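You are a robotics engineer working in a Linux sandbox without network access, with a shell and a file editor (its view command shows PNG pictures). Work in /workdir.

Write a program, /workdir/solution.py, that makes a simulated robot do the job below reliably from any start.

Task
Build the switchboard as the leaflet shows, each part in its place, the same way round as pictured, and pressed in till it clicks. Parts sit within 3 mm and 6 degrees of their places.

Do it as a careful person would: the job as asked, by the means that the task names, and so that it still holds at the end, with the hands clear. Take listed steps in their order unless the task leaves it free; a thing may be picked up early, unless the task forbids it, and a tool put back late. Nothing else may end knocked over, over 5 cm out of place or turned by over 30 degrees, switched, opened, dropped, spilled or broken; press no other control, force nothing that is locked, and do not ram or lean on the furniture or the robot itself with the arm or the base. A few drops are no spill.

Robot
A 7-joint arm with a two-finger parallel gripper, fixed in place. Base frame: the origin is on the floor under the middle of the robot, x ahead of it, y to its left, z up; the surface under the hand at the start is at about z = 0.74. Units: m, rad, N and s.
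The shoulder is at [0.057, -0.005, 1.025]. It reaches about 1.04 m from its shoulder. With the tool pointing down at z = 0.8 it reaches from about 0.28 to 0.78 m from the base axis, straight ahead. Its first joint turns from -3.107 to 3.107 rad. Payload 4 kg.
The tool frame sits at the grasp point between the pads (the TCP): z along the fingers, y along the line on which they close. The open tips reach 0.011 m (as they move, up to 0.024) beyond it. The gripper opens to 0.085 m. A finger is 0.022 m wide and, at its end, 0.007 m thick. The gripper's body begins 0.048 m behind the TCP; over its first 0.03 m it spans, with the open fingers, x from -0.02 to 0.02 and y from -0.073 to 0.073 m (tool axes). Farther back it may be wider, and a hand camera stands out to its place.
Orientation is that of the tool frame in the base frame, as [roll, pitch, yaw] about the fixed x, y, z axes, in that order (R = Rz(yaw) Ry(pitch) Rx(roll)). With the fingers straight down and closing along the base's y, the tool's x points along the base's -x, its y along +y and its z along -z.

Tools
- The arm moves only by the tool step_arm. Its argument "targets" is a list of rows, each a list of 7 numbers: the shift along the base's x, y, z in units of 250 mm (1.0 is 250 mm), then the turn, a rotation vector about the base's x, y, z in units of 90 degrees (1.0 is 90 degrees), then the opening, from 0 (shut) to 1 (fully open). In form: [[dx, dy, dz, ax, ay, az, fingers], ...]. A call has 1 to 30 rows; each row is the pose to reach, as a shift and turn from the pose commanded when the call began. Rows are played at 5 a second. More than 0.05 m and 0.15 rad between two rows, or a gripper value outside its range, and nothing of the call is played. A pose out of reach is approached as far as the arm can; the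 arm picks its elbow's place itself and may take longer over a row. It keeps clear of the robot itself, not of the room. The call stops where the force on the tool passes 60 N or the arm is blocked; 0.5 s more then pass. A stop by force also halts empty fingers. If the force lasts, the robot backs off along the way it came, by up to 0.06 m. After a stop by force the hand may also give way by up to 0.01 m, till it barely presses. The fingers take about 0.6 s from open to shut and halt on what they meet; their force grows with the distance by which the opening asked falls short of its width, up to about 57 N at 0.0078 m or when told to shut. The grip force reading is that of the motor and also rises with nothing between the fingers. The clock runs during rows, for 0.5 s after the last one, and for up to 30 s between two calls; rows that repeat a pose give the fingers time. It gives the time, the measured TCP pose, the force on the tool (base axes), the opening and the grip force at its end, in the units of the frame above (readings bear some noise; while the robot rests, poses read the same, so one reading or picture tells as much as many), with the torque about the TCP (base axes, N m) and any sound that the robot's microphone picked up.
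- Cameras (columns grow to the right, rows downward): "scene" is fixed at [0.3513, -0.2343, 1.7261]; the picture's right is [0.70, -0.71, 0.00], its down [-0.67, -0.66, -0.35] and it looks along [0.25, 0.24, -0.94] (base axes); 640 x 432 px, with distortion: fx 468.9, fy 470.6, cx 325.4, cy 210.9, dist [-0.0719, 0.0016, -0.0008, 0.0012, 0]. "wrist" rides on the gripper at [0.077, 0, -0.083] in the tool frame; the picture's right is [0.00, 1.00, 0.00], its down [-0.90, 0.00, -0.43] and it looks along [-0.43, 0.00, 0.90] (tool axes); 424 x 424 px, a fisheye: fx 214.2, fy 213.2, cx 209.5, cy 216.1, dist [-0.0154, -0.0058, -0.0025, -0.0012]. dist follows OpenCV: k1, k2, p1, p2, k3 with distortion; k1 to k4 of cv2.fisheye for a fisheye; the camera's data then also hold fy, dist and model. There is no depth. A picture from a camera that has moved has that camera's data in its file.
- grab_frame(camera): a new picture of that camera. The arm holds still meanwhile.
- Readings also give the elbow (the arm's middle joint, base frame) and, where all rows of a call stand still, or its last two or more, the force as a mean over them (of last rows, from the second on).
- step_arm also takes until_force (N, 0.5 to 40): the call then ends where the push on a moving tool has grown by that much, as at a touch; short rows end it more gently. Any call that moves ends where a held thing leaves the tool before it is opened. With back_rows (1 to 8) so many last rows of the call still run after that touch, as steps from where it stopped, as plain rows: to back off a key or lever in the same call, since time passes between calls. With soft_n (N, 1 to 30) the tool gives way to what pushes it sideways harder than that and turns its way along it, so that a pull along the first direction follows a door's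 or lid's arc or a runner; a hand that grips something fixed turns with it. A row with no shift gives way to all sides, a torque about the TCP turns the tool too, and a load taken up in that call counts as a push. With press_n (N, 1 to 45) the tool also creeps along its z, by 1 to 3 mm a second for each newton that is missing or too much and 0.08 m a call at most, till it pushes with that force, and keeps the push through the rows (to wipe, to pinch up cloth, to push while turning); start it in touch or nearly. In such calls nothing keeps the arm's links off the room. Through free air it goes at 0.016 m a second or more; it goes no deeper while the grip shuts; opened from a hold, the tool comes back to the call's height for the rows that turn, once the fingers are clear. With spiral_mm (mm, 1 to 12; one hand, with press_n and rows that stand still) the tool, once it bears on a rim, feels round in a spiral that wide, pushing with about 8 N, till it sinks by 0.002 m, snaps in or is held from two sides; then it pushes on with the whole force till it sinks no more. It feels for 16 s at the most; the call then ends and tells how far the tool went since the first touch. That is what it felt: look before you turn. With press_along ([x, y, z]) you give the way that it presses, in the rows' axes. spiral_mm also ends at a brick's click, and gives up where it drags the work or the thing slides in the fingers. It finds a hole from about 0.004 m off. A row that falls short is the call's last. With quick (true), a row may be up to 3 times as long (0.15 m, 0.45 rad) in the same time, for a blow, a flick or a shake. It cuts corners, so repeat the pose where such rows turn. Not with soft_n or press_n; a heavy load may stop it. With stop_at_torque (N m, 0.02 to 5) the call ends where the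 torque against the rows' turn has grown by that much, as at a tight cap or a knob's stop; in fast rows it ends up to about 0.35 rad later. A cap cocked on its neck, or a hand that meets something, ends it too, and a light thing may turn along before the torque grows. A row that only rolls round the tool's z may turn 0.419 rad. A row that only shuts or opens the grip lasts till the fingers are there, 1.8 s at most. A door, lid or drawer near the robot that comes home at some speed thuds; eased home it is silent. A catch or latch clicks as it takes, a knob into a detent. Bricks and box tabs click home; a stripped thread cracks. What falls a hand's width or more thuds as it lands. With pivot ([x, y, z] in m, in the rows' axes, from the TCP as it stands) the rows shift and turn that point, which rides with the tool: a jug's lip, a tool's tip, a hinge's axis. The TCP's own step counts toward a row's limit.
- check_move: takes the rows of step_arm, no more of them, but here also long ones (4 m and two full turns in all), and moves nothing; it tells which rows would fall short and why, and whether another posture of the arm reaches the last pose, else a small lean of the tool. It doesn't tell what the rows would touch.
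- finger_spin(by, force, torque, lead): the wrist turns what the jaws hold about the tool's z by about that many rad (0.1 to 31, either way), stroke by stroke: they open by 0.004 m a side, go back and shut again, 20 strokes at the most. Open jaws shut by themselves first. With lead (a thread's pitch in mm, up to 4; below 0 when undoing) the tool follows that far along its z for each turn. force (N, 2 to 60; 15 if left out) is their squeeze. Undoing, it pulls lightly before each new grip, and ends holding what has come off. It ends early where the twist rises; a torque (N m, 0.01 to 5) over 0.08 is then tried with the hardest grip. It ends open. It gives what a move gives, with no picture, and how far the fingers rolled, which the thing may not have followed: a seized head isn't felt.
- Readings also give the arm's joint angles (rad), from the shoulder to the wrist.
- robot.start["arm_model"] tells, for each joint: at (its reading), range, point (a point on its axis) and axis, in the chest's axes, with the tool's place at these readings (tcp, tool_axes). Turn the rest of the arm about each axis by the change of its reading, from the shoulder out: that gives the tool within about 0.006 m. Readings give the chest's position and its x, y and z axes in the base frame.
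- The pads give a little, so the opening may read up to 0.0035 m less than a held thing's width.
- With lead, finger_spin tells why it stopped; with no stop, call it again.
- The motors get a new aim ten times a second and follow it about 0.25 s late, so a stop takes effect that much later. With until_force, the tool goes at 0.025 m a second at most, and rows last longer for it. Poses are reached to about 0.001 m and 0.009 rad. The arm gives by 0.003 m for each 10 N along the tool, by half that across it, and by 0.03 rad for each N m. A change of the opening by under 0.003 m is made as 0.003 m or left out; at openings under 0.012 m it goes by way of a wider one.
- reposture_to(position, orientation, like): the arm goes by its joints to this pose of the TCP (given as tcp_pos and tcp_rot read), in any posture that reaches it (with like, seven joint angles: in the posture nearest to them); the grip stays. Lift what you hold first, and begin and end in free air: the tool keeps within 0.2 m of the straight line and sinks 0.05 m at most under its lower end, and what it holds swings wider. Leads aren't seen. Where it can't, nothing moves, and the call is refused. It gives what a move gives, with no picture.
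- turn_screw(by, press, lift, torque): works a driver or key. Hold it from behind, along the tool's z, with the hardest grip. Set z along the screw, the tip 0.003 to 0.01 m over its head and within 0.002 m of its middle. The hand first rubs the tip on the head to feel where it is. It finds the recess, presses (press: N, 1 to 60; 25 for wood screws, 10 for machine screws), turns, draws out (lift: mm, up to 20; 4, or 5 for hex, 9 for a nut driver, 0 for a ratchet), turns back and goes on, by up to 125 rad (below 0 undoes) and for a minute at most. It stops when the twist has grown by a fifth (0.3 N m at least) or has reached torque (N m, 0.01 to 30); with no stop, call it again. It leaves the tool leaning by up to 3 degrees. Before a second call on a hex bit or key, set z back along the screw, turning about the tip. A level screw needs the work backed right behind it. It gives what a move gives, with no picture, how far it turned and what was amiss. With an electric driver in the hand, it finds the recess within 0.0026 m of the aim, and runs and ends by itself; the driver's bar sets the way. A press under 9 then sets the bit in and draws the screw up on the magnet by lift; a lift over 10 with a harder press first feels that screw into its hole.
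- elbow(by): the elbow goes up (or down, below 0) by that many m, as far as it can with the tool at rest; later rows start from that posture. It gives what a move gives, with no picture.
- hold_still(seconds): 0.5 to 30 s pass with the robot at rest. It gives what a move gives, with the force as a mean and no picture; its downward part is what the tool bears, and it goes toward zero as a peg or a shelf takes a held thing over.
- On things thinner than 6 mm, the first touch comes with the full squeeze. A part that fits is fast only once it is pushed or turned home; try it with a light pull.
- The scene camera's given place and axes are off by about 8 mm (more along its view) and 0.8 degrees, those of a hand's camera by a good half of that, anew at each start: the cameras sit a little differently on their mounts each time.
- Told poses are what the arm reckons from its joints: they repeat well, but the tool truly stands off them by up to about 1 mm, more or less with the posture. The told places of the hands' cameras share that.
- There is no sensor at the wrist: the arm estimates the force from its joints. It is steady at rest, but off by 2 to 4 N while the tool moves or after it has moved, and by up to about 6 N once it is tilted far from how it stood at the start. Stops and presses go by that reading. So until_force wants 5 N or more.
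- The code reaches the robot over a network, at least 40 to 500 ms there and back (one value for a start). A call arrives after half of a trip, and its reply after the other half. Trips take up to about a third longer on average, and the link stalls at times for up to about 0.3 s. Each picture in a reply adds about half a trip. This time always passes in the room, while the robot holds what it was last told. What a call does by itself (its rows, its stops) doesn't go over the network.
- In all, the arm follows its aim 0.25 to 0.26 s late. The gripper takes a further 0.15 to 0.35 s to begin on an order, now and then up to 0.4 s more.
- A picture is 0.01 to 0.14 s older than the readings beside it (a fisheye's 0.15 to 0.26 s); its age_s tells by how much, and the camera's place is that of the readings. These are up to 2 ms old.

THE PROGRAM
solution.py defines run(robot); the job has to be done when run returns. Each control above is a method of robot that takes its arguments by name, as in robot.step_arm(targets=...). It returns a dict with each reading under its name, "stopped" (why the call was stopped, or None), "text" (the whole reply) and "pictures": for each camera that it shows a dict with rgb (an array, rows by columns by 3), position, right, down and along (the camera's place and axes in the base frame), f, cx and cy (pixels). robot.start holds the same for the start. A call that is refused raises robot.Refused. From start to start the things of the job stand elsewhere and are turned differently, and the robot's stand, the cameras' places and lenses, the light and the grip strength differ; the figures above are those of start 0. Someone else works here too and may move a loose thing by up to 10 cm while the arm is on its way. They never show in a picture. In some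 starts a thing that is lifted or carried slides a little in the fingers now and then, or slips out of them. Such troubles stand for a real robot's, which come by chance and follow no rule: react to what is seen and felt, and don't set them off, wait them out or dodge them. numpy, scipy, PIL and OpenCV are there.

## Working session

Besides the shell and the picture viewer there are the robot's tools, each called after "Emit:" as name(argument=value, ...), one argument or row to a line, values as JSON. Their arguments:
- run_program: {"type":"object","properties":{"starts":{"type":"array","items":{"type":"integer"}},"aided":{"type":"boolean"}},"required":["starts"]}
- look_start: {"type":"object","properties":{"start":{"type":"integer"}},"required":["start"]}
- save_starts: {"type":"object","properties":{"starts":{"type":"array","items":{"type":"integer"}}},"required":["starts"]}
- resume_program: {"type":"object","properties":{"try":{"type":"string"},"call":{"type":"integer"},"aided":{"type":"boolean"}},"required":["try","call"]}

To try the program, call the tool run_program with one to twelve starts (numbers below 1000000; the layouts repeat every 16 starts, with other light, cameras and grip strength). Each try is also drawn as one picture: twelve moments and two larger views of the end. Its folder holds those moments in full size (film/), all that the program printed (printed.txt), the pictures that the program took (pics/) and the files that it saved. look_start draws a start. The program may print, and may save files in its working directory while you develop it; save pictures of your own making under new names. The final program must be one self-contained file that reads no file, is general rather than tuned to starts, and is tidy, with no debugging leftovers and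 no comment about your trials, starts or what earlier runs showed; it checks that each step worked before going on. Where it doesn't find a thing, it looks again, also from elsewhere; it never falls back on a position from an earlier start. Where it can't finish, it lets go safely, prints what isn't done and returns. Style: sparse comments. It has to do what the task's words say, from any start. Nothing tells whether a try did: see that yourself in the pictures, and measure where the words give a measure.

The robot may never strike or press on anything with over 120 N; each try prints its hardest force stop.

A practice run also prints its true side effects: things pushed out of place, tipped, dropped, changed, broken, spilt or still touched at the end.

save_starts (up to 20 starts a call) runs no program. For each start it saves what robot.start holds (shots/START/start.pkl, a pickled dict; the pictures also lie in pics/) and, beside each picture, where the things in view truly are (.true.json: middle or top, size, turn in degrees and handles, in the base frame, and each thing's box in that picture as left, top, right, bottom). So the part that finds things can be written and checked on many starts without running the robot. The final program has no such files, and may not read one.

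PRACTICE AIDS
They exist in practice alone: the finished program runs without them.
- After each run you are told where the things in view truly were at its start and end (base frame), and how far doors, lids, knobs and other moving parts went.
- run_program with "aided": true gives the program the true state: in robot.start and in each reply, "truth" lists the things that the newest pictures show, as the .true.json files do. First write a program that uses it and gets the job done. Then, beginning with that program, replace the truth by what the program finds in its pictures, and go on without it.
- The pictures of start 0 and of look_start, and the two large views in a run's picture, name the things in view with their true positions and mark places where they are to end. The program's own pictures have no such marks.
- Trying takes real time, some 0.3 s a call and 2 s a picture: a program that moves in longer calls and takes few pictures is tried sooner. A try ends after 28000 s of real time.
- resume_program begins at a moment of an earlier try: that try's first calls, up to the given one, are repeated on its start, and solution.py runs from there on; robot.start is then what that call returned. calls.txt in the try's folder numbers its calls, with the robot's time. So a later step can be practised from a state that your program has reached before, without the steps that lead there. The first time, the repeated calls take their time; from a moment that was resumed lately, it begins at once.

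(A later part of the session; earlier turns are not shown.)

```bash
cd /workdir; cat src/h_grips.py; cat src/c_models.py
```

```text
# ---------------------------------------------------------------- choosing grips

class Grip:
    """A pose of the tool in a part's frame: the pads close across a point and reach a depth beyond it."""

    def __init__(self, point, across, approach, depth, width, spare, cost, fits=False, skew=False):
        self.tool = pose(np.add(point, (depth - tip(width)) * approach), np.c_[np.cross(across, approach), across, approach])
        self.width, self.opening = width, width + spare
        self.cost, self.fits, self.skew = cost, fits, skew


@cache
def grips(kind):
    """Grips on opposite faces of a part; those with which it can be put in its place fit."""
    if kind in PLATES:
        width, depth, columns = (33.0, 3.0, [1]) if kind == 'frame' else (25.8, 0.5, [1, -1])
        return [Grip((WIDE_COLUMN * column, 0, 4), side * Y, -Z, depth, width, 13, 0, True) for column in columns for side in (1, -1)]
    if kind == 'knob':
        pinches = [((0, 0, 8), turn(Z, angle) @ Y, -Z, 24.0, 0) for angle in range(0, 180, 30)] + [((0, 0, 7.5), Z, X, 15.0, 2)]
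        depths = 4, 1
    else:
        pinches = [((0, 0, 26), Y, -Z, 44.3, 0), ((0, 0, 26), X, -Z, 44.3 if kind in WIDE else 21.7, 1)]
        pinches += [((0, 0, 17), Z, X, 34.0, 2)] * (kind != 'dimmer')
        depths = 8, 5, 2.5, 0
    return [Grip(point, side * across, turn(across, angle) @ approach, depth, width, spare,
                 cost + 0.25 * max(5 - depth, 0) + (spare < 10) * 2, cost == 0 and angle == 0 and depth in (4, 5))
            for point, across, approach, width, cost in pinches for side in (1, -1)
            for angle in range(0, 360, 10) for depth in depths for spare in (14, 7)]


def skew_grips(thing):
    """Grips from any side, which only serve to carry a part as it lies."""
    model, result = thing.model, []
    for yaw, tilt, roll in product(range(0, 360, 10), range(-55, 56, 10), (0, -12, 12)):
        side, across, approach = (thing.frame[:3, :3].T @ tool_axes(yaw, tilt) @ turn(X, roll)).T
        skew = np.degrees(np.arccos(min(np.abs(across).max(), 1))) * (thing.kind != 'knob') + abs(roll)
        reach = model.vertices @ across
        point = model.middle + ((reach.max() + reach.min()) / 2 - model.middle @ across) * across
        for depth, shift in product((4, 0, -4), (0, -6, 6)):
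            cost = 3 + (skew / 12) ** 2 + (4 - depth) / 3 + abs(shift) / 4
            result.append(Grip(point + shift * side, across, approach, depth, 2 * round(np.ptp(reach) / 2), 9, cost, skew=True))
    return result


def touches(thing):
    """Poses of the shut fingers with their lowest point on top of a part."""
    top = spot(inverse(thing.frame), np.r_[thing.middle[:2], thing.top])
    result = []
    for yaw, tilt, roll in product(range(0, 360, 15), range(-50, 51, 10), range(-40, 41, 10)):
        axes = tool_axes(yaw, tilt) @ turn(X, roll)
        side, across, approach = (thing.frame[:3, :3].T @ axes).T
        lift = np.sign(axes[2].round(2))
        result.append(Grip(top + 11 * lift[0] * side + 7 * lift[1] * across, across, approach, 0, 0, 0, 0))
    return result


def backed_off(grasp, share=1.0):
    """A pose on the way by which the hand comes to a grasp and leaves it."""
    up = Z - grasp[..., :3, 1] * grasp[..., 2:3, 1]
    result = grasp.copy()
    result[..., :3, 3] += share * (45 * up - 25 * grasp[..., :3, 2])
    return result


class Planner:
    """Chains grips and resting poses on a free spot of the table till a part can be put in its place."""

    def __init__(self, pilot):
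        self.pilot = pilot
        self.failed = []

    def costs(self, options, frame, obstacles, choice=True):
        """The cost of each grip on a part at this pose; infinite where the hand doesn't get there."""
        grasps = frame @ np.array([grip.tool for grip in options])
        lean = np.degrees(np.arccos(np.clip(-grasps[:, 2, 2], -1, 1)))
        costs = np.array([grip.cost for grip in options]) + (lean / 30) ** 2 + np.maximum(-grasps[:, 2, 0], 0)
        sizes = np.array([(grip.width, grip.opening) for grip in options])
        usable = (lean < 57) & ((np.abs(grasps[:, 2, 1]) < 0.5) | (sizes[:, 0] == 0)) & (self.pilot.stretch(grasps) < 750) & choice
        for share, column in (0, 1), (0, 0), (0.15, 1), (0.35, 1), (0.65, 1), (1, 1):
            for size in set(sizes[usable, column]):
                group = np.nonzero(usable & (sizes[:, column] == size))[0]
                usable[group] = obstacles.room_for_hand(backed_off(grasps[group], share), size)
        if usable.any():
            ends = np.vstack([grasps[usable], backed_off(grasps[usable])])
            costs[usable] += self.pilot.effort(ends, obstacles).reshape(2, -1).max(0)
        for grasp in self.failed:
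            costs += 6 * ((np.linalg.norm(grasps[:, :3, 3] - grasp[:3, 3], axis=1) < 15)
                          & (np.einsum('nab,ab->n', grasps[:, :3, :3], grasp[:3, :3]) > 2.9))
        return np.where(usable, costs, np.inf)

    def free_spot(self, obstacles):
        """A clear spot of the table before the box."""
        reach = np.hypot(GROUND[..., 0], GROUND[..., 1])
        merit = (np.minimum(obstacles.elbow_room(3), 65) - 0.08 * np.linalg.norm(GROUND - spot(self.pilot.box, [0, -150, 0]), axis=2)
                 - np.maximum(400 - reach, 0) - np.maximum(reach - 620, 0))
        return GROUND[np.unravel_index(merit.argmax(), merit.shape)].astype(float)

    def resting_poses(self, kind, ways, obstacles):
        place = self.free_spot(obstacles)
        return [resting(kind, turn(Z, yaw) @ axes, place) for axes in ways for yaw in range(0, 360, 45)]

    def plan(self, thing, seat, obstacles):
        """The next grip, the pose to bring the part to, and whether that is its place; or None."""
        kind, options = thing.kind, grips(thing.kind)
        here = self.costs(options, thing.frame, obstacles)
        count = SYMMETRY.get(kind, 1)
        seats = [seat @ pose(axes=turn(Z, 360 * i / count)) for i in range(count)]
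        bare = Obstacles(obstacles.room, [])
        fitting = np.array([grip.fits for grip in options])
        last = np.array([self.costs(options, frame, bare, fitting) for frame in seats])
        # The camera sees most of the board from its sides, and keeps clear of things on the left from the right.
        last += [[1 - (frame @ grip.tool)[1, 0] ** 2 + 0.3 * (frame @ grip.tool)[1, 0] if grip.fits else 0 for grip in options]
                 for frame in seats]
        if np.isfinite(here + last).any():
            goal, best = np.unravel_index((here + last).argmin(), last.shape)
            return options[best], seats[goal], True
        if kind in PLATES:
            return None
        if np.isinf(here).all():
            return self.fetch(thing, obstacles)
        rests = self.resting_poses(kind, attitudes(kind)[:3], obstacles)
        roomy = np.array([grip.opening - grip.width > 10 or np.isfinite(cost) for grip, cost in zip(options, here)])
        there = np.array([self.costs(options, frame, obstacles, roomy) for frame in rests])
        onward = last.min(0)
        for _ in range(3):
            through = there + (there + onward).min(1)[:, None] + 10
            onward = np.minimum(onward, through.min(0))
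        goal, best = np.unravel_index((here + through).argmin(), through.shape)
        return (options[best], rests[goal], False) if np.isfinite(here[best] + through[goal, best]) else self.fetch(thing, obstacles)

    def fetch(self, thing, obstacles):
        """A plan that brings a part to a free spot as it lies."""
        options = grips(thing.kind) + skew_grips(thing)
        here = self.costs(options, thing.frame, obstacles)
        rests = self.resting_poses(thing.kind, [thing.frame[:3, :3]], obstacles)
        total = here + [self.costs(options, frame, obstacles, here < here.min() + 2) for frame in rests]
        goal, best = np.unravel_index(total.argmin(), total.shape)
        plan = (options[best], rests[goal], False) if np.isfinite(total.min()) else None
        return plan if plan and here[best] < 12 else self.drag(thing, obstacles) or plan

    def drag(self, thing, obstacles):
        """A plan that slides a part into the open under a fingertip."""
        options = touches(thing)
        here = self.costs(options, thing.frame, obstacles)
        shifts = np.array([turn(Z, angle) @ X * length for angle in range(0, 360, 15) for length in (40, 70, 100)])
        ends = thing.middle + shifts
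        merits = (np.minimum(obstacles.elbow_room(60), 110) + np.minimum(obstacles.elbow_room(3), 50))[map_cells(ends)]
        merits -= 0.6 * np.maximum(np.hypot(ends[:, 0], ends[:, 1]) - 720, 0)
        core = apply(thing.frame, 0.85 * thing.model.points + 0.15 * thing.model.middle)
        for shift in shifts[np.argsort(-merits)[:36]]:
            if np.isfinite(here.min()) and not obstacles.heights[map_cells(np.linspace(core, core + shift, 10))].any():
                total = here
                for share in 0.3, 0.6, 1:
                    total = total + self.costs(options, shifted(thing.frame, share * shift), obstacles, np.isfinite(total))
                if np.isfinite(total.min()):
                    return options[total.argmin()], shifted(thing.frame, shift), False
        return None


# ---------------------------------------------------------------- the parts

# Brightness, coolness and tint against the table's wood: of faces turned up, of the others, and their spread.
PAINTS = {
    'wood': ((0.02, 0.03, 0.02), (-0.25, -0.07, -0.03), (0.13, 0.1, 0.035)),
    'birch': ((0.35, 0.08, -0.14), (0.3, 0.0, -0.18), (0.13, 0.1, 0.035)),
    'any': ((0.4, 0.45, -0.02), (-0.3, 0.4, 0.0), (0.5, 0.35, 0.15)),
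    'white': ((0.98, 0.55, -0.03), (0.38, 0.47, -0.01), (0.17, 0.06, 0.03)),
    'grey': ((0.51, 0.6, -0.01), (0.08, 0.54, 0.0), (0.15, 0.06, 0.03)),
    'body': ((0.06, 0.6, 0.0), (-0.5, 0.45, 0.02), (0.15, 0.09, 0.035)),
    'black': ((-0.32, 0.55, -0.02), (-0.78, 0.36, 0.01), (0.16, 0.11, 0.04)),
    'blue': ((0.25, 1.45, 0.11), (-0.24, 1.3, 0.2), (0.17, 0.28, 0.08)),
    'red': ((0.03, -0.56, 0.9), (-0.5, -0.65, 0.68), (0.17, 0.22, 0.2)),
    'orange': ((0.0, -0.7, 0.62), (-0.45, -0.85, 0.5), (0.22, 0.22, 0.15)),
    'clay': ((0.14, -0.62, 0.08), (-0.2, -0.7, 0.1), (0.2, 0.15, 0.08)),
    'gold': ((0.52, -0.16, -0.36), (-0.08, -0.24, -0.35), (0.18, 0.11, 0.08)),
    'brass': ((0.3, -0.27, -0.5), (-0.45, -0.27, -0.35), (0.2, 0.14, 0.11)),
    'rim': ((-0.28, 0.12, -0.16), (-0.7, 0.18, -0.01), (0.14, 0.2, 0.09)),
    'slate': ((0.32, 0.64, -0.01), (-0.42, 0.52, 0.01), (0.17, 0.06, 0.03)),
    'cream': ((0.73, 0.43, -0.09), (0.26, 0.34, -0.12), (0.22, 0.05, 0.03)),
}
PAINT = {name: index for index, name in enumerate(PAINTS)}
DIRECTIONS = np.array([turn(Z, 137.5 * i) @ turn(Y, np.degrees(np.arccos(1 - (i + 0.5) / 60))) @ Z
                       for i in range(120)])


class Solid:
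    """A convex prism of one paint."""

    def __init__(self, outline, bottom, top, paint, frame=np.eye(4)):
        self.paint = PAINT[paint]
        self.lower = apply(frame, np.c_[outline, np.full(len(outline), bottom)])
        self.up = frame[:3, 2]
        self.upper = self.lower + self.up * (top - bottom)
        self.thin = top - bottom < 0.5
        sides = np.cross(np.roll(self.lower, -1, 0) - self.lower, self.up)
        self.normals = np.vstack([sides / np.linalg.norm(sides, axis=1, keepdims=True), self.up, -self.up])
        self.offsets = (self.normals * np.vstack([self.lower, self.upper[0], self.lower[0]])).sum(1)

    def faces(self):
        """Quadrilaterals that cover the surface, each with its normal."""
        count = len(self.lower)
        for i in range(count // 2 - 1):
            ring = [i, i + 1, count - 2 - i, count - 1 - i]
            yield self.upper[ring], self.up
            if not self.thin:
                yield self.lower[ring], -self.up
        for i in range(0 if self.thin else count):
            yield np.vstack([self.lower[[i - 1, i]], self.upper[[i, i - 1]]]), self.normals[(i - 1) % count]

    def edges(self):
        """Edges, each with the normals of its two faces."""
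        count = len(self.lower)
        for i in range(count):
            side = self.normals[(i - 1) % count]
            yield self.upper[i - 1], self.upper[i], side, self.up
            if not self.thin:
                yield self.lower[i - 1], self.lower[i], side, -self.up
                yield self.lower[i], self.upper[i], side, self.normals[i]


def block(width, length, bottom, top, paint, at=(0, 0), frame=np.eye(4)):
    outline = np.array([[-1, -1], [1, -1], [1, 1], [-1, 1]]) * [width / 2, length / 2] + at
    return Solid(outline, bottom, top, paint, frame)


def peg(diameter, bottom, top, paint, at=(0, 0), frame=np.eye(4)):
    angles = np.linspace(0, 2 * np.pi, 20 if diameter > 10 else 8, endpoint=False)
    radius = diameter / 2 / np.sqrt(np.cos(angles[1] / 2))
    return Solid(np.c_[np.cos(angles), np.sin(angles)] * radius + at, bottom, top, paint, frame)


def shares(length, step):
    count = max(1, round(length / step))
    return (np.arange(count) + 0.5) / count


class Model:
    """Samples of the surface and the edges of a set of solids."""

    def __init__(self, solids, step):
        self.solids = solids
        self.planes = np.vstack([s.normals for s in solids])
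        self.offsets = np.concatenate([s.offsets for s in solids])
        self.starts = np.cumsum([0] + [len(s.offsets) for s in solids[:-1]])
        self.vertices = np.vstack([np.vstack([s.lower, s.upper]) for s in solids])
        self.low, self.high = self.vertices.min(0), self.vertices.max(0)
        self.middle = (self.low + self.high) / 2
        self.sample_surface(step)
        self.sample_edges(step * 0.4)
        faces = [(np.linspace(quad, np.roll(quad, -1, 0), 6, endpoint=False, axis=1).reshape(-1, 3), normal, solid.paint)
                 for solid in solids for quad, normal in solid.faces()]
        self.outlines, self.face_normals, self.face_paints = map(np.array, zip(*faces))

    def sample_surface(self, step):
        rows = []
        for solid in self.solids:
            for (a, b, c, d), normal in solid.faces():
                s, t = grid(shares(np.linalg.norm(b - a), step), shares(np.linalg.norm(d - a), step)).reshape(-1, 2, 1).swapaxes(0, 1)
                points = (a + (b - a) * s) * (1 - t) + (d + (c - d) * s) * t
                area = np.linalg.norm(np.cross(c - a, d - b)) / 2 / len(points)
                rows.append(np.c_[points, np.tile([*normal, area, solid.paint], (len(points), 1))])
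        rows = np.vstack(rows).astype(np.float32)
        rows = rows[~self.inside(rows[:, :3] + 0.1 * rows[:, 3:6]).any(1)]
        self.points, self.normals, self.paints = rows[:, :3], rows[:, 3:6], rows[:, 7].astype(np.int32)
        self.depths = (self.points * self.normals).sum(1)
        self.exposed = rows[:, 6] * np.array([~self.hides(self.points, eye) | (self.normals @ eye < self.depths)
                                              for eye in self.middle + 250 * DIRECTIONS])

    def sample_edges(self, step):
        rows = []
        paints = np.array([s.paint for s in self.solids])
        for solid in self.solids:
            for a, b, first, second in solid.edges():
                length = np.linalg.norm(b - a)
                points = a + (b - a) * shares(length, step)[:, None]
                probes = [self.inside(points + 0.1 * way) for way in (first - second, second - first, first + second)]
                seam = (np.any(probes, 0) & (paints == solid.paint)).any(1) | (probes[0].any(1) & probes[1].any(1))
                rows.append(np.c_[points, np.tile([*(b - a) / length, *first, *second], (len(points), 1))][~seam])
        self.edges = np.vstack(rows).reshape(-1, 4, 3)

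    def inside(self, points):
        return np.maximum.reduceat(points @ self.planes.T - self.offsets, self.starts, 1) < 0

    def hides(self, points, eye):
        """Which points the solids hide from the eye."""
        slope = (eye - points) @ self.planes.T
        reach = (self.offsets - 0.1 - points @ self.planes.T) / np.where(slope == 0, 1e-9, slope)
        enter = np.maximum.reduceat(np.where(slope < 0, reach, 0), self.starts, 1)
        leave = np.minimum.reduceat(np.where(slope >= 0, reach, 1), self.starts, 1)
        return (leave > np.maximum(enter, 0)).any(1)


def module(width, paint, *details):
    return Model([block(width - 3, 37.8, 0, 20, 'body'), block(width, 44.3, 20, 32, paint), *details], 4.0)


def rocker(paint, mark, length):
    frame = pose((0, 0, 33.6), turn(X, 3.7))
    return block(18, 40, -3, 0, paint, frame=frame), block(14, length, 0, 0.2, mark, (0, 18 - length / 2), frame)


def plate(width, length, paint, columns, inner, outer):
    """A plate with two rows of openings; columns are their limits along x."""
    limits = np.reshape([-width / 2, *columns, width / 2], (-1, 2))
    bars = [block(b - a, outer - inner, 0, 8, paint, ((a + b) / 2, side * (inner + outer) / 2))
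            for a, b in limits for side in (1, -1)]
    rims = [block(width, length / 2 - outer, 0, 8, paint, (0, side * (length / 2 + outer) / 2)) for side in (1, -1)]
    return Model([block(width, 2 * inner, 0, 8, paint), *rims, *bars], 6.0)


COLUMNS = -56.25 + 22.5 * np.arange(4)
WIDE_COLUMN, ROW = 45.0, 36.0
MODELS = {
    'box': Model([block(177, 143, 0, 3, 'cream'),
                  *[block(184, 3.5, 0, 45, 'cream', (0, side * 73.25)) for side in (1, -1)],
                  *[block(3.5, 143, 0, 45, 'cream', (side * 90.25, 0)) for side in (1, -1)]], 9.0),
    'gland': Model([peg(19, 75, 95, 'clay', (-45, 21), pose(axes=turn(X, 90)))], 4.0),
    'frame': plate(175, 141, 'slate', [*np.add.outer(COLUMNS, [-9.9, 9.9]).ravel(), 23.85, 66.15], 16.5, 55.5),
    'cover': plate(184, 150, 'gold', [-68.4, 68.4], 12.9, 59.1),
    'switch': module(21.7, 'white', *rocker('white', 'red', 8)),
    'bell push': module(21.7, 'blue', *rocker('blue', 'white', 9)),
    'lamp': module(21.7, 'red', block(13, 30, 32, 34, 'orange')),
    'fuse': module(21.7, 'black', peg(15, 32, 34, 'grey')),
    'dimmer': module(44.3, 'grey', peg(6, 32, 42, 'grey'),
                     *[peg(3.6, 32, 32.2, 'white', turn(Z, a)[:2, 0] * 17) for a in range(0, 360, 45)]),
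    'socket': module(44.3, 'white', peg(8, 32, 32.2, 'black', (0, 11)),
                     *[peg(6, 32, 32.2, 'black', (side * 9, -9)) for side in (1, -1)]),
    'knob': Model([peg(24, 0, 14.6, 'black'), peg(24, 14.6, 14.8, 'rim'), peg(19, 14.8, 15, 'brass')], 3.0),
}
PLATES, WIDE = ('frame', 'cover'), ('dimmer', 'socket')
SMALL = tuple(kind for kind in MODELS if kind not in ('box', 'gland', *PLATES))
SYMMETRY = {'box': 2, 'cover': 2, 'lamp': 2, 'fuse': 2, 'dimmer': 2, 'knob': 12}


def attitudes(kind):
    """The ways in which a part can rest, upright first."""
    if kind == 'knob':
        return [np.eye(3), turn(Y, 90), turn(X, 180)]
    if kind in SMALL:
        return [np.eye(3), turn(Y, 85.7), turn(Y, -85.7), turn(X, 80.8), turn(X, -80.8), turn(X, 180)]
    return [np.eye(3)]


def resting(kind, axes, place):
    """The pose of a part with these axes whose middle is over the place and whose lowest point is at it."""
    model = MODELS[kind]
    return pose(place - np.r_[(axes @ model.middle)[:2], (model.vertices @ axes[2]).min()], axes)


def nearest_pose(kind, frame, wish, step=None):
    """The frame, turned towards the wish in steps that leave the part the same, or in these."""
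    step = 1 if kind == 'knob' else step or 360 / SYMMETRY.get(kind, 1)
    return frame @ pose(axes=turn(Z, step * round(heading((frame[:3, :3].T @ wish[:3, :3])[:, 0]) / step)))


class Thing:
    """A part at a pose, how well that matched the pictures, and its lead over the other ways round."""

    def __init__(self, kind, frame, lead=0.0):
        self.kind, self.model, self.frame = kind, MODELS[kind], frame
        self.match, self.lead = 0.0, lead

    @property
    def middle(self):
        return spot(self.frame, self.model.middle)

    @property
    def top(self):
        return apply(self.frame, self.model.vertices)[:, 2].max()
```

```bash
cd /workdir; cat src/f_search.py; cat debug_tail.py; cat dev.py; cat tr.sh; cat t_v.py
```

```text
# ---------------------------------------------------------------- finding the parts

def surface(things):
    """The heights of these things over the table."""
    heights = np.zeros(GROUND.shape[:2], np.float32)
    solids = [apply(thing.frame, np.vstack([solid.lower, solid.upper])) for thing in things
              for solid in thing.model.solids if not solid.thin]
    for points in sorted(solids, key=lambda points: points[:, 2].max()):
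        fill_map(heights, points, points[:, 2].max() - TABLE)
    return heights


def seeds(kinds, views, floor, area):
    """Spots of the floor where paints of these kinds show and nothing known explains them."""
    paints = sorted({solid.paint for kind in kinds for solid in MODELS[kind].solids})
    points = (GROUND + np.multiply.outer(floor + 12, Z))[::2, ::2].astype(np.float32)
    hits, looks = np.zeros((2, *points.shape[:2]), np.float32)
    for view in views:
        cells = view.cells(apply(view.back.astype(np.float32), points))
        hits += (view.seen & (view.likeness[paints].max((0, 1)) > view.usual + 5))[cells]
        looks += view.seen[cells]
    size = 1.5 if kinds[0] in SMALL else 12.0
    share = ndimage.gaussian_filter(hits / np.maximum(looks, 1) * area[::2, ::2], size)
    peaks = (share == ndimage.maximum_filter(share, int(3 * size) + 1)) & (share > 0.25)
    return points[peaks][np.argsort(-share[peaks])] - 12 * Z


def in_sight(eye, point, screen):
    """Whether the heights of the screen leave the line of sight free."""
    ray = point + np.outer(np.arange(20, 300, 6), (eye - point) / np.linalg.norm(eye - point))
    ray = ray[ray[:, 2] < eye[2]]
    return (screen[map_cells(ray)] < ray[:, 2] - TABLE).all()


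def best_views(views, point, screen, count=4):
    views = [view for view in views if view.seen[view.cells(spot(view.back, point))]
             and in_sight(view.frame[:3, 3], point, screen)]
    return sorted(views, key=lambda view: np.linalg.norm(view.frame[:3, 3] - point))[:count]


def polish(thing, views, others=(), level=False):
    """Fits the thing to the pictures' edges and notes how well it then matches."""
    spread = [4, 4, 0.5, 0.7, 0.7, 6] if level else [4, 4, 3, 4, 4, 6]
    reaches = (4, 3, 2, 1.5) if thing.kind in SMALL else (8, 6, 4, 3, 2, 1.5)
    motion, _, share = fit_edges([thing], views, pose(thing.middle), spread, reaches, others)
    thing.frame = motion @ thing.frame
    thing.match = np.sqrt(share * max(evidence(thing.model, views, thing.frame[None])[1][0], 0))
    return thing.match


def way_round(thing, views, others=()):
    """Turns the thing's pose to where its marks and its body fit best, earlier looks included."""
    angles = range(0, 360 // SYMMETRY.get(thing.kind, 1), 90 if thing.kind in WIDE else 180)
    if len(angles) == 1:
        return
    frames, merits = [thing.frame @ pose(axes=turn(Z, angle)) for angle in angles], []
    for frame in frames:
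        motion, _, share = fit_edges([Thing(thing.kind, frame)], views, pose(thing.middle), [1] * 6, (2, 1.5), others)
        mean = evidence(thing.model, views, (motion @ frame)[None])[1][0]
        merits.append(share + (0.3 if thing.kind == 'dimmer' else 1.0) * mean)
    merits[0] += thing.lead
    thing.frame = frames[np.argmax(merits)]
    thing.lead = np.clip(max(merits) - sorted(merits)[-2], 0.02, 0.15)


def leaning(thing, views, others):
    """The thing, or a tilted pose of it if it matches poorly and that one is clearly better."""
    if thing.match > 0.66 or thing.kind not in SMALL:
        return thing
    middle = pose(thing.model.middle)
    starts = [thing.frame @ middle @ pose(axes=turn(axis, 28)) @ inverse(middle) for axis in (X, -X, Y, -Y, 0 * Z)]
    frames, totals = settle(thing.model, views, np.array(starts), [4, 4, 3, 8, 8, 8], 3)
    choices = [Thing(thing.kind, frames[index], thing.lead) for index in np.argsort(-totals)[:2]]
    best = max(choices, key=lambda choice: polish(choice, views, others))
    return best if best.match > thing.match + 0.1 and apply(best.frame, best.model.vertices)[:, 2].min() > TABLE - 4 else thing


def guesses(kind, views, place):
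    """The most likely resting poses at this place."""
    frames = np.array([resting(kind, turn(Z, yaw) @ axes, place) for axes in attitudes(kind) for yaw in range(0, 360, 15)])
    totals = evidence(MODELS[kind], views, frames)[0].reshape(-1, 24)
    peaks = np.where(totals >= ndimage.maximum_filter1d(totals, 3, mode='wrap'), totals, -1e9).ravel()
    return totals.max(), frames[np.argsort(-peaks)[:8]]


def identify(kinds, views, place):
    """The kinds and poses that explain the pictures best around this place."""
    results = []
    starts = {kind: guesses(kind, views[:2], place) for kind in kinds}
    for kind in sorted(kinds, key=lambda kind: -starts[kind][0])[:4]:
        model, frames = MODELS[kind], starts[kind][1]
        steps = [6, 6, 0, 0, 0, 8] if kind in SMALL else [12, 12, 0, 0, 0, 8]
        frames, totals = settle(model, views[:2], frames, steps, 2)
        again = guesses(kind, views[:3], np.r_[spot(frames[totals.argmax()], model.middle)[:2], place[2]])[1]
        frames, totals = settle(model, views[:3], np.vstack([frames[np.argsort(-totals)[:2]], again[:5]]), steps, 2)
        results.append((totals.max(), kind, frames[np.argsort(-totals)[:2]]))
    for _, kind, frames in sorted(results, key=lambda result: -result[0])[:2]:
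        steps = [2, 2, 0, 0, 0, 4] if place[2] < TABLE + 2 else [3, 3, 4, 4, 4, 4]
        frames, totals = settle(MODELS[kind], views, frames, steps, 3)
        yield totals.max(), Thing(kind, frames[totals.argmax()])


def discover(kinds, views, known, room, floor, area, hints=()):
    """New things of these kinds in the area or at the hinted poses, the best matches first."""
    for view in views:
        view.explain(known)
    screens = [thing for thing in known if thing.kind == 'box']
    screen = np.maximum(cv2.dilate(room.cards, disc(5)), surface(known))
    margin = cv2.dilate(np.uint8(area), disc(4))
    found = []
    for thing in (Thing(hint.kind, hint.frame, hint.lead) for hint in hints if hint.kind in kinds):
        near = best_views(views, np.r_[thing.middle[:2], thing.top], screen)
        fixed = [other for other in known if np.linalg.norm(other.middle - thing.middle) < 120]
        if near and polish(thing, near, fixed, come_to_rest(thing)) > 0.6:
            way_round(thing, near, fixed)
            found.append(thing)
    for place in seeds(kinds, views, floor, area)[:40 if kinds[0] in SMALL else 3]:
        near = best_views(views, place + 12 * Z, screen)
        if near and all(np.linalg.norm((place - thing.middle)[:2]) > 20 for thing in found if thing.match > 0.6):
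            choices = [(total * polish(thing, near, screens, place[2] < TABLE + 2), thing)
                       for total, thing in identify(kinds, near, place)]
            thing = max(choices, key=lambda choice: choice[0])[1]
            if thing.match > 0.35 and margin[map_cells(thing.middle)]:
                thing = leaning(thing, near, screens)
                way_round(thing, near, screens)
                found.append(thing)
    things = []
    for thing in sorted(found, key=lambda thing: -thing.match):
        if all(np.linalg.norm(thing.middle - other.middle) > 20 for other in things):
            things.append(thing)
    return things


def face_gland(box, views):
    """Turns the pose of the box so that its cable gland is where the leaflet shows it."""
    def merit(frame):
        gland = Thing('gland', frame)
        near = best_views(views, gland.middle, surface([box]))
        return evidence(gland.model, near, frame[None])[1][0] if near else -1

    box.frame = max(box.frame, box.frame @ pose(axes=turn(Z, 180)), key=merit)


def come_to_rest(thing):
    """Makes the pose exact if the part lies on the bare table; tells whether it does."""
    axes = max(attitudes(thing.kind), key=lambda axes: axes[2] @ thing.frame[2, :3])
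    if thing.kind not in SMALL or axes[2] @ thing.frame[2, :3] < 0.985:
        return False
    rest = resting(thing.kind, turn(Z, heading((thing.frame[:3, :3] @ axes.T)[:, 0])) @ axes, np.r_[thing.middle[:2], TABLE])
    level = abs(spot(rest, thing.model.middle)[2] - thing.middle[2]) < 3
    if level:
        thing.frame = rest
    return level


def refit(thing, view, others):
    """Corrects a part's pose from one close picture; tells whether the part is there."""
    level = come_to_rest(thing)
    moved = Thing(thing.kind, settle(thing.model, [view], thing.frame[None], [4, 4, 0, 0, 0, 5], 3)[0][0])
    choices = [Thing(thing.kind, thing.frame), moved]
    for choice in choices:
        polish(choice, [view], others, level)
    if max(choice.match for choice in choices) < 0.65 and level:
        for _, choice in identify([thing.kind], [view], np.r_[moved.middle[:2], TABLE]):
            polish(choice, [view], others, level)
            choices.append(choice)
    best = leaning(max(choices, key=lambda choice: choice.match), [view], others)
    before, thing.match = thing.frame, best.match
    thing.frame = nearest_pose(thing.kind, best.frame, before, 90 if thing.kind in WIDE else 180)
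    if gap(thing.frame, before)[1] > 30:
        thing.lead = 0.0
    if thing.frame[2, 2] > 0.5:
        way_round(thing, [view], others)
    thing.frame = nearest_pose(thing.kind, thing.frame, before)
    come_to_rest(thing)
    return best.match > 0.38


def refit_held(thing, view, tcp):
    """Corrects the pose of a part that may have slid or turned between the pads; tells whether it matches."""
    axes, choices = tcp[:3, :3], []
    for swing, handicap in (0, 0.0), (3 if thing.kind in SMALL else 1, 0.06):
        for frame in thing.frame, settle(thing.model, [view], thing.frame[None], [2, 0, 2, 0, swing, 0], 3, axes)[0][0]:
            choice = Thing(thing.kind, frame)
            motion, _, share = fit_edges([choice], [view], pose(spot(tcp, [0, 0, 15]), axes),
                                         [3, 0.3, 3, 0.15, 0.15 + 2 * swing, 0.15], (6, 4, 3, 2, 1.5))
            choice.frame, choice.match = motion @ frame, share - handicap
            if not swing or gap(choice.frame, thing.frame)[1] > 1.5 * swing:
                choices.append(choice)
    best = max(choices, key=lambda choice: choice.match)
    thing.frame, thing.match = best.frame, best.match
    way_round(thing, [view])
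    return best.match > 0.3


import pickle, time, traceback
MAXS=6
def _instrument():
    import functools
    G=globals(); out=open('trace.txt','w'); pk=open('log.pkl','wb'); depth=[0]; S={}
    def say(*a): print(f"{S.get('t',0):6.1f}",' '*depth[0]+' '.join(str(x) for x in a),file=out,flush=True)
    def fmt(x):
        if isinstance(x,Thing): return f'<{x.kind} {x.middle.round(1).tolist()} up{x.frame[2,:3].round(2).tolist()} yaw {heading(x.frame[:,0]):.0f} m {getattr(x,"match",0):.2f}>'
        if isinstance(x,Grip): return f'<grip {"xyz"[np.abs(x.tool[:3,1]).argmax()]} w{x.width} o{x.opening} c{x.cost:.1f}{" skew"*x.skew}>'
        if isinstance(x,np.ndarray) and x.shape==(4,4):
            y,l=yaw_and_lean(x) if x[2,2]<-0.3 else (heading(x[:,0]),x[2,:3]*10)
            return f'[{x[0,3]:.1f},{x[1,3]:.1f},{x[2,3]:.1f} y{y:.0f} l{l[0]:.0f},{l[1]:.0f}]'
        if isinstance(x,tuple): return ' '.join(fmt(y) for y in x)
        if isinstance(x,(bool,int,float,str,np.bool_)) or x is None: return str(x)
        return ''
    def wrap_(owner,name,after=None,entry=True):
        f=getattr(owner,name) if owner else G[name]
        @functools.wraps(f)
        def g(*a,**k):
            args=fmt(a)
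            if entry: say(name,args)
            depth[0]+=1; t0=time.process_time()
            try: r=f(*a,**k)
            except Trouble as e:
                depth[0]-=1; say(name,'!!',type(e).__name__,e); raise
            depth[0]-=1
            if after: say(name,'' if entry else args,'->',fmt(r),after(*a),f'({time.process_time()-t0:.1f}s)')
            return r
        if owner: setattr(owner,name,g)
        else: G[name]=g
    st=lambda arm,*a:f'tcp {fmt(arm.tcp)} F {arm.force.round().tolist()} w {arm.width:.1f} clicks {arm.clicks} q {arm.joints.round(1).tolist()} {arm.stopped[:60]}'
    for n in 'feel','push','fingers','reposture': wrap_(Arm,n,st,False)
    wrap_(Pilot,'travel',lambda p,*a:st(p.arm),False)
    for n in 'pick','lay','drag','insert','press','search','put_down': wrap_(Job,n)
    wrap_(Job,'choose',lambda *a:'',False); wrap_(Job,'aim',lambda j,*a:'hand '+fmt(j.held)+' tcp '+fmt(j.arm.tcp),False)
    wrap_(Job,'take_stock',lambda j,*a:'\n'+'\n'.join('          '+fmt(t)+truth(t) for t in j.others()),False)
    def truth(t):
        T=[u for u in S.get('all',{}).values() if t.kind.split()[0] in u['name'] and (t.kind=='knob')==('knob' in u['name'])]
        if not T: return ''
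        u=min(T,key=lambda u:np.linalg.norm(np.array(u['centre'])*1e3-t.middle))
        return f" TRUE d {(np.array(u['centre'])*1e3-t.middle).round(1).tolist()} yaw {u['yaw']} tilt {u['tilt']}"
    def keep(tag):
        def after(t,v,*a):
            pickle.dump(dict(tag=tag,kind=t.kind,frame=t.frame,n=S['n'],before=S['before'],others=[(o.kind,o.frame) for o in S['job'].others(t)]),pk); pk.flush()
            return fmt(t)+f' pic {S["n"]}'+truth(t)+f' lead {t.lead:.2f}'
        return after
    for n in 'refit','refit_held':
        def pre(f):
            def g(t,*a): S['before']=t.frame; return f(t,*a)
            return g
        G[n]=pre(G[n]); wrap_(None,n,keep(n),False)
    read=Arm.read
    def rd(self,reply):
        S['t']=reply.get('time_s',0)
        for row in reply.get('text','').splitlines():
            if row.startswith('heard'): say('##',row)
        if reply.get('stopped') and 'as much as was asked' not in reply['stopped']: say('## stopped',reply['stopped'][:200])
        read(self,reply)
    Arm.read=rd
    look=Job.look
    def lk(self):
        S['job']=self; v=look(self); S['n']=S.get('n',-1)+1; r=S['reply']; p=dict(r['pictures']['wrist']); p['rgb']=cv2.imencode('.jpg',p['rgb'],[1,97])[1]
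        pickle.dump(dict(tag='pic',n=S['n'],t=S['t'],pic=p,tcp=self.arm.tcp,opening=self.arm.width,joints=self.arm.joints,truth=r.get('truth'),error=self.mount.error,doubt=self.mount.doubt),pk); pk.flush()
        return v
    Job.look=lk
    tour=Job.tour
    def tr(self,*a): S['keep']=70; return tour(self,*a)
    Job.tour=tr
    ch=Job.choose
    def c2(self,*a): S['keep']=0; return ch(self,*a)
    Job.choose=c2
    se=Job.search
    def s2(self):
        S['ns']=S.get('ns',0)+1
        if S['ns']>MAXS: raise SystemExit('too many searches')
        return se(self)
    Job.search=s2
    run0=G['run']
    def run1(robot):
        t0=time.time(); gf=robot.grab_frame
        def grab(**k):
            reply=S['reply']=gf(**k)
            if reply.get('truth'):
                S['all']={k:u for k,u in S.get('all',{}).items() if S['t']-k[0]<S.get('keep',0)}
                S['all'].update({(S['t'],i):u for i,u in enumerate(reply['truth'])})
            return reply
        robot.grab_frame=grab
        try: run0(robot)
        except SystemExit as e: print(e)
        except Exception: print(traceback.format_exc()[-700:])
        print(f'robot {S["t"]:.0f}s real {time.time()-t0:.0f}s cpu {time.process_time():.0f}s pics {S.get("n")} rss {__import__("resource").getrusage(0).ru_maxrss//1000}')
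    G['run']=run1
_instrument()
from lib import *
import data,pickle,time
np.set_printoptions(precision=2,suppress=True,linewidth=200)
KIND={'module frame':'frame','cover plate':'cover','light switch module':'switch','bell push module':'bell push','pilot lamp module':'lamp','fuse module':'fuse','fan dimmer module':'dimmer','socket module':'socket','dimmer knob':'knob'}
def draw(view,things,f=3,half=None,size=None):
    im=cv2.resize(np.clip((view.rgb[...,::-1]/255.)**0.75*290,0,255).astype(np.uint8),None,fx=f,fy=f,interpolation=cv2.INTER_CUBIC)
    for t in things:
        P=view.back@t.frame
        pts,found,across,w=view.match(t.model,P,1.5)
        u=(view.pixels(apply(P,pts))+0.5)*f-0.5
        for (x,y),k in zip(u.round().astype(int),w): cv2.circle(im,(int(x),int(y)),1,(0,255,0) if k>0.3 else (0,0,255),-1)
    if half:
        m=((view.pixels(spot(view.back,things[0].middle))+0.5)*f).astype(int).clip(0,424*f-1); im=cv2.copyMakeBorder(im,half,half,half,half,0)[m[1]:m[1]+2*half,m[0]:m[0]+2*half]
    if size: im=cv2.resize(im,(size,size),interpolation=cv2.INTER_AREA)
    return im
def sheet(T,n,name='v/a.png'):
    T=list(T)
    while len(T)%n: T.append(T[0]*0)
    cv2.imwrite(name,np.vstack([np.hstack(T[i:i+n]) for i in range(0,len(T),n)]))
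def truths(L):
    out={}
    for l in L:
        for t in l['truth'] or []:
            if t['name'] in KIND: out[(t['name'],)+tuple(np.round(np.array(t['centre'][:2])/0.015).astype(int))]=t
    res=[]
    for t in out.values():
        if all(np.linalg.norm(np.subtract(t['centre'],o['centre']))>0.005 for o in res): res.append(t)
    return res
def views(s,tags,cal=None):
    L=data.load(s); m=Mount(L[1]['pic'],L[1]['tcp'])
    if cal is not None: m.error=cal; m.doubt=4
    return L,m,[View(l['pic'],l['opening'],m) for l in L if l['tag'] in tags]
def log(run):
    P,R={},[]
    with open(f'/workdir/runs/{run}/log.pkl','rb') as f:
        while True:
            try: e=pickle.load(f)
            except Exception: break
            if e['tag']=='pic': P[e['n']]=e
            else: R.append(e)
    return P,R
def lview(e,error=None,doubt=None):
    p=dict(e['pic']); p['rgb']=cv2.imdecode(p['rgb'],1)
    m=Mount(p,e['tcp']); m.error=e['error'] if error is None else error; m.doubt=doubt or e['doubt']
    v=View(p,e['opening'],m); v.m=m; v.tcp=e['tcp']; return v
def row(T): return np.r_[T[:3,3],turn_of(T[:3,:3])]
def state(run,n,P=None,R=None,survey=None):
    """room and things as known just before picture n"""
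    if P is None: P,R=log(run)
    err=P[max(P)]['error']; V=[lview(P[i],err,4) for i in range(16)]
    room=Room(V)
    r=[r for r in R if r['n']<=n][-1]
    things=[Thing(k,f) for k,f in r['others']]+[Thing(r['kind'],r['frame'])]
    if survey: V=[lview(P[i]) for i in survey]
    return room,things,V
def jobat(run,s,n,P=None,R=None,survey=range(16)):
    import cam
    if P is None: P,R=log(run)
    room,things,V=state(run,n,P,R); 
    first=[r for r in R][0]; 
    if survey!=range(16): V=[lview(P[i]) for i in survey]; r=[r for r in R if r['n']>max(survey)]; first=r[0] if r else R[-1]
    room.measure(V,[Thing(k,f) for k,f in first['others']]+[Thing(first['kind'],first['before'])])
    class Rb: pass
    rob=Rb(); rob.start=cam.start(s); job=Job(rob); job.room=room; job.pilot.box=things[0].frame
    job.board=things[:1]; job.loose=things[1:]
    job.arm.tcp=job.arm.aim=P[n]['tcp']; job.arm.joints=P[n]['joints']
    return job
#!/bin/bash
# usage: tr.sh run t0 t1 [grep -v pattern]
awk -v a=$2 -v b=$3 '{ if ($1 ~ /^[0-9.]+$/) t=$1+0; if (t>=a && t<=b) print }' runs/$1/trace.txt | grep -vE "${4:-travel|fingers|^  +<(box|cover|knob|lamp|fuse|socket|dimmer|bell|frame)}" | sed -E -e 's/ q \[[^]]*\]//' -e 's/-> None//' -e 's/\([0-9.]+s\)//' -e 's/stopped in row 1: the force on the tool changed by as much a/TOUCH/' -e 's/-0\.0\b/0/g' -e 's/\.0([], ])/\1/g' -e 's/up\[-?0, -?0, 1\] //g' -e 's/(refit(_held)?) <[^>]*>/\1/' -e 's/ l-?0,-?0\]/]/g' -e 's/  +/ /g' | cut -c1-230
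from dev import *
import sys
T=[]
for a in sys.argv[1:]:
    run,ns=a.split(':'); P,R=log(run)
    for n in map(int,ns.split(',')):
        r=[r for r in R if r['n']==n]; v=lview(P[n])
        T.append(draw(v,[Thing(x['kind'],x['frame']) for x in r[:1]],2,None if not r else 250,420))
sheet(T,3)
```

```bash
cd /workdir; ls runs | tail -12; for s in 42 23 25; do echo == $s; grep -n "!!\|##" runs/019_start$s/trace.txt | cut -c1-220; done
```

```text
018_start23
018_start34
018_start36
018_start42
019_start17
019_start19
019_start23
019_start25
019_start27
019_start29
019_start36
019_start42
== 42
51: 121.2   ## heard: snap
106: 253.4   ## heard: snap
164: 417.5 insert !! Trouble the switch does not go in
209: 503.0 pick !! Lost the switch is no longer there
288: 697.0 insert !! Trouble the switch does not go in
349: 827.4   ## stopped stopped in row 7: it sank and bears again, or is held from two sides; the commanded pose is now the measured one
357: 840.8   ## heard: snap
358: 840.8   ## stopped stopped in row 9: the force on the tool passed its limit at 60 N (the readings are from after the stop); the commanded pose is now the measured one
400: 935.1   ## heard: snap
421: 977.4  ## stopped stopped in row 4: the held thing left the tool; the commanded pose is now the measured one
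422: 977.4 pick !! Trouble the part left the fingers
462:1058.1 drag !! Lost the switch is no longer there
== 23
51: 138.1   ## heard: snap
73: 193.9   ## stopped stopped in row 16: the held thing left the tool; the commanded pose is now the measured one
74: 193.9  travel !! Trouble the part left the fingers
75: 193.9 lay !! Trouble the part left the fingers
152: 374.2   ## heard: snap
153: 374.2   ## stopped stopped in row 2: the force on the tool passed its limit at 60 N (the readings are from after the stop); the commanded pose is now the measured one
208: 523.0   ## heard: snap
251: 631.8   ## heard: snap
301: 758.0   ## heard: snap
341: 848.9   ## heard: snap
365: 896.3 press !! Lost the bell push did not click
422:1020.4   ## stopped stopped in row 7: it sank and bears again, or is held from two sides; the commanded pose is now the measured one
430:1035.5   ## heard: snap
452:1087.6   ## stopped stopped in row 19: the held thing left the tool; the commanded pose is now the measured one
453:1087.6  travel !! Trouble the part left the fingers
454:1087.6 lay !! Trouble the part left the fingers
532:1285.4   ## heard: snap
576:1400.3   ## heard: snap
598:1442.7   ## heard: snap
642:1563.7   ## heard: snap
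663:1602.0   ## heard: snap
673:1625.0  ## stopped stopped in row 4: the held thing left the tool; the commanded pose is now the measured one
674:1625.0 pick !! Trouble the part left the fingers
== 25
52: 124.1   ## heard: snap
59: 133.2 pick !! Lost the switch is no longer there
134: 292.3   ## heard: snap
176: 385.6   ## heard: snap
197: 426.9  ## stopped stopped in row 4: the held thing left the tool; the commanded pose is now the measured one
198: 426.9 pick !! Trouble the part left the fingers
273: 578.0   ## heard: snap
294: 613.9   ## heard: snap
314: 654.0   ## heard: snap
361: 793.2   ## heard: snap
393: 857.3   ## heard: snap
400: 866.1 pick !! Lost the lamp is no longer there
462: 988.4 pick !! Lost the lamp is no longer there
501:1059.7 pick !! Lost the lamp is no longer there
555:1160.1   ## heard: snap
587:1232.9   ## heard: snap
637:1343.0   ## heard: snap
659:1379.8   ## heard: snap
693:1445.5 press !! Lost the knob did not click
739:1533.1 pick !! Lost the knob is no longer there
```

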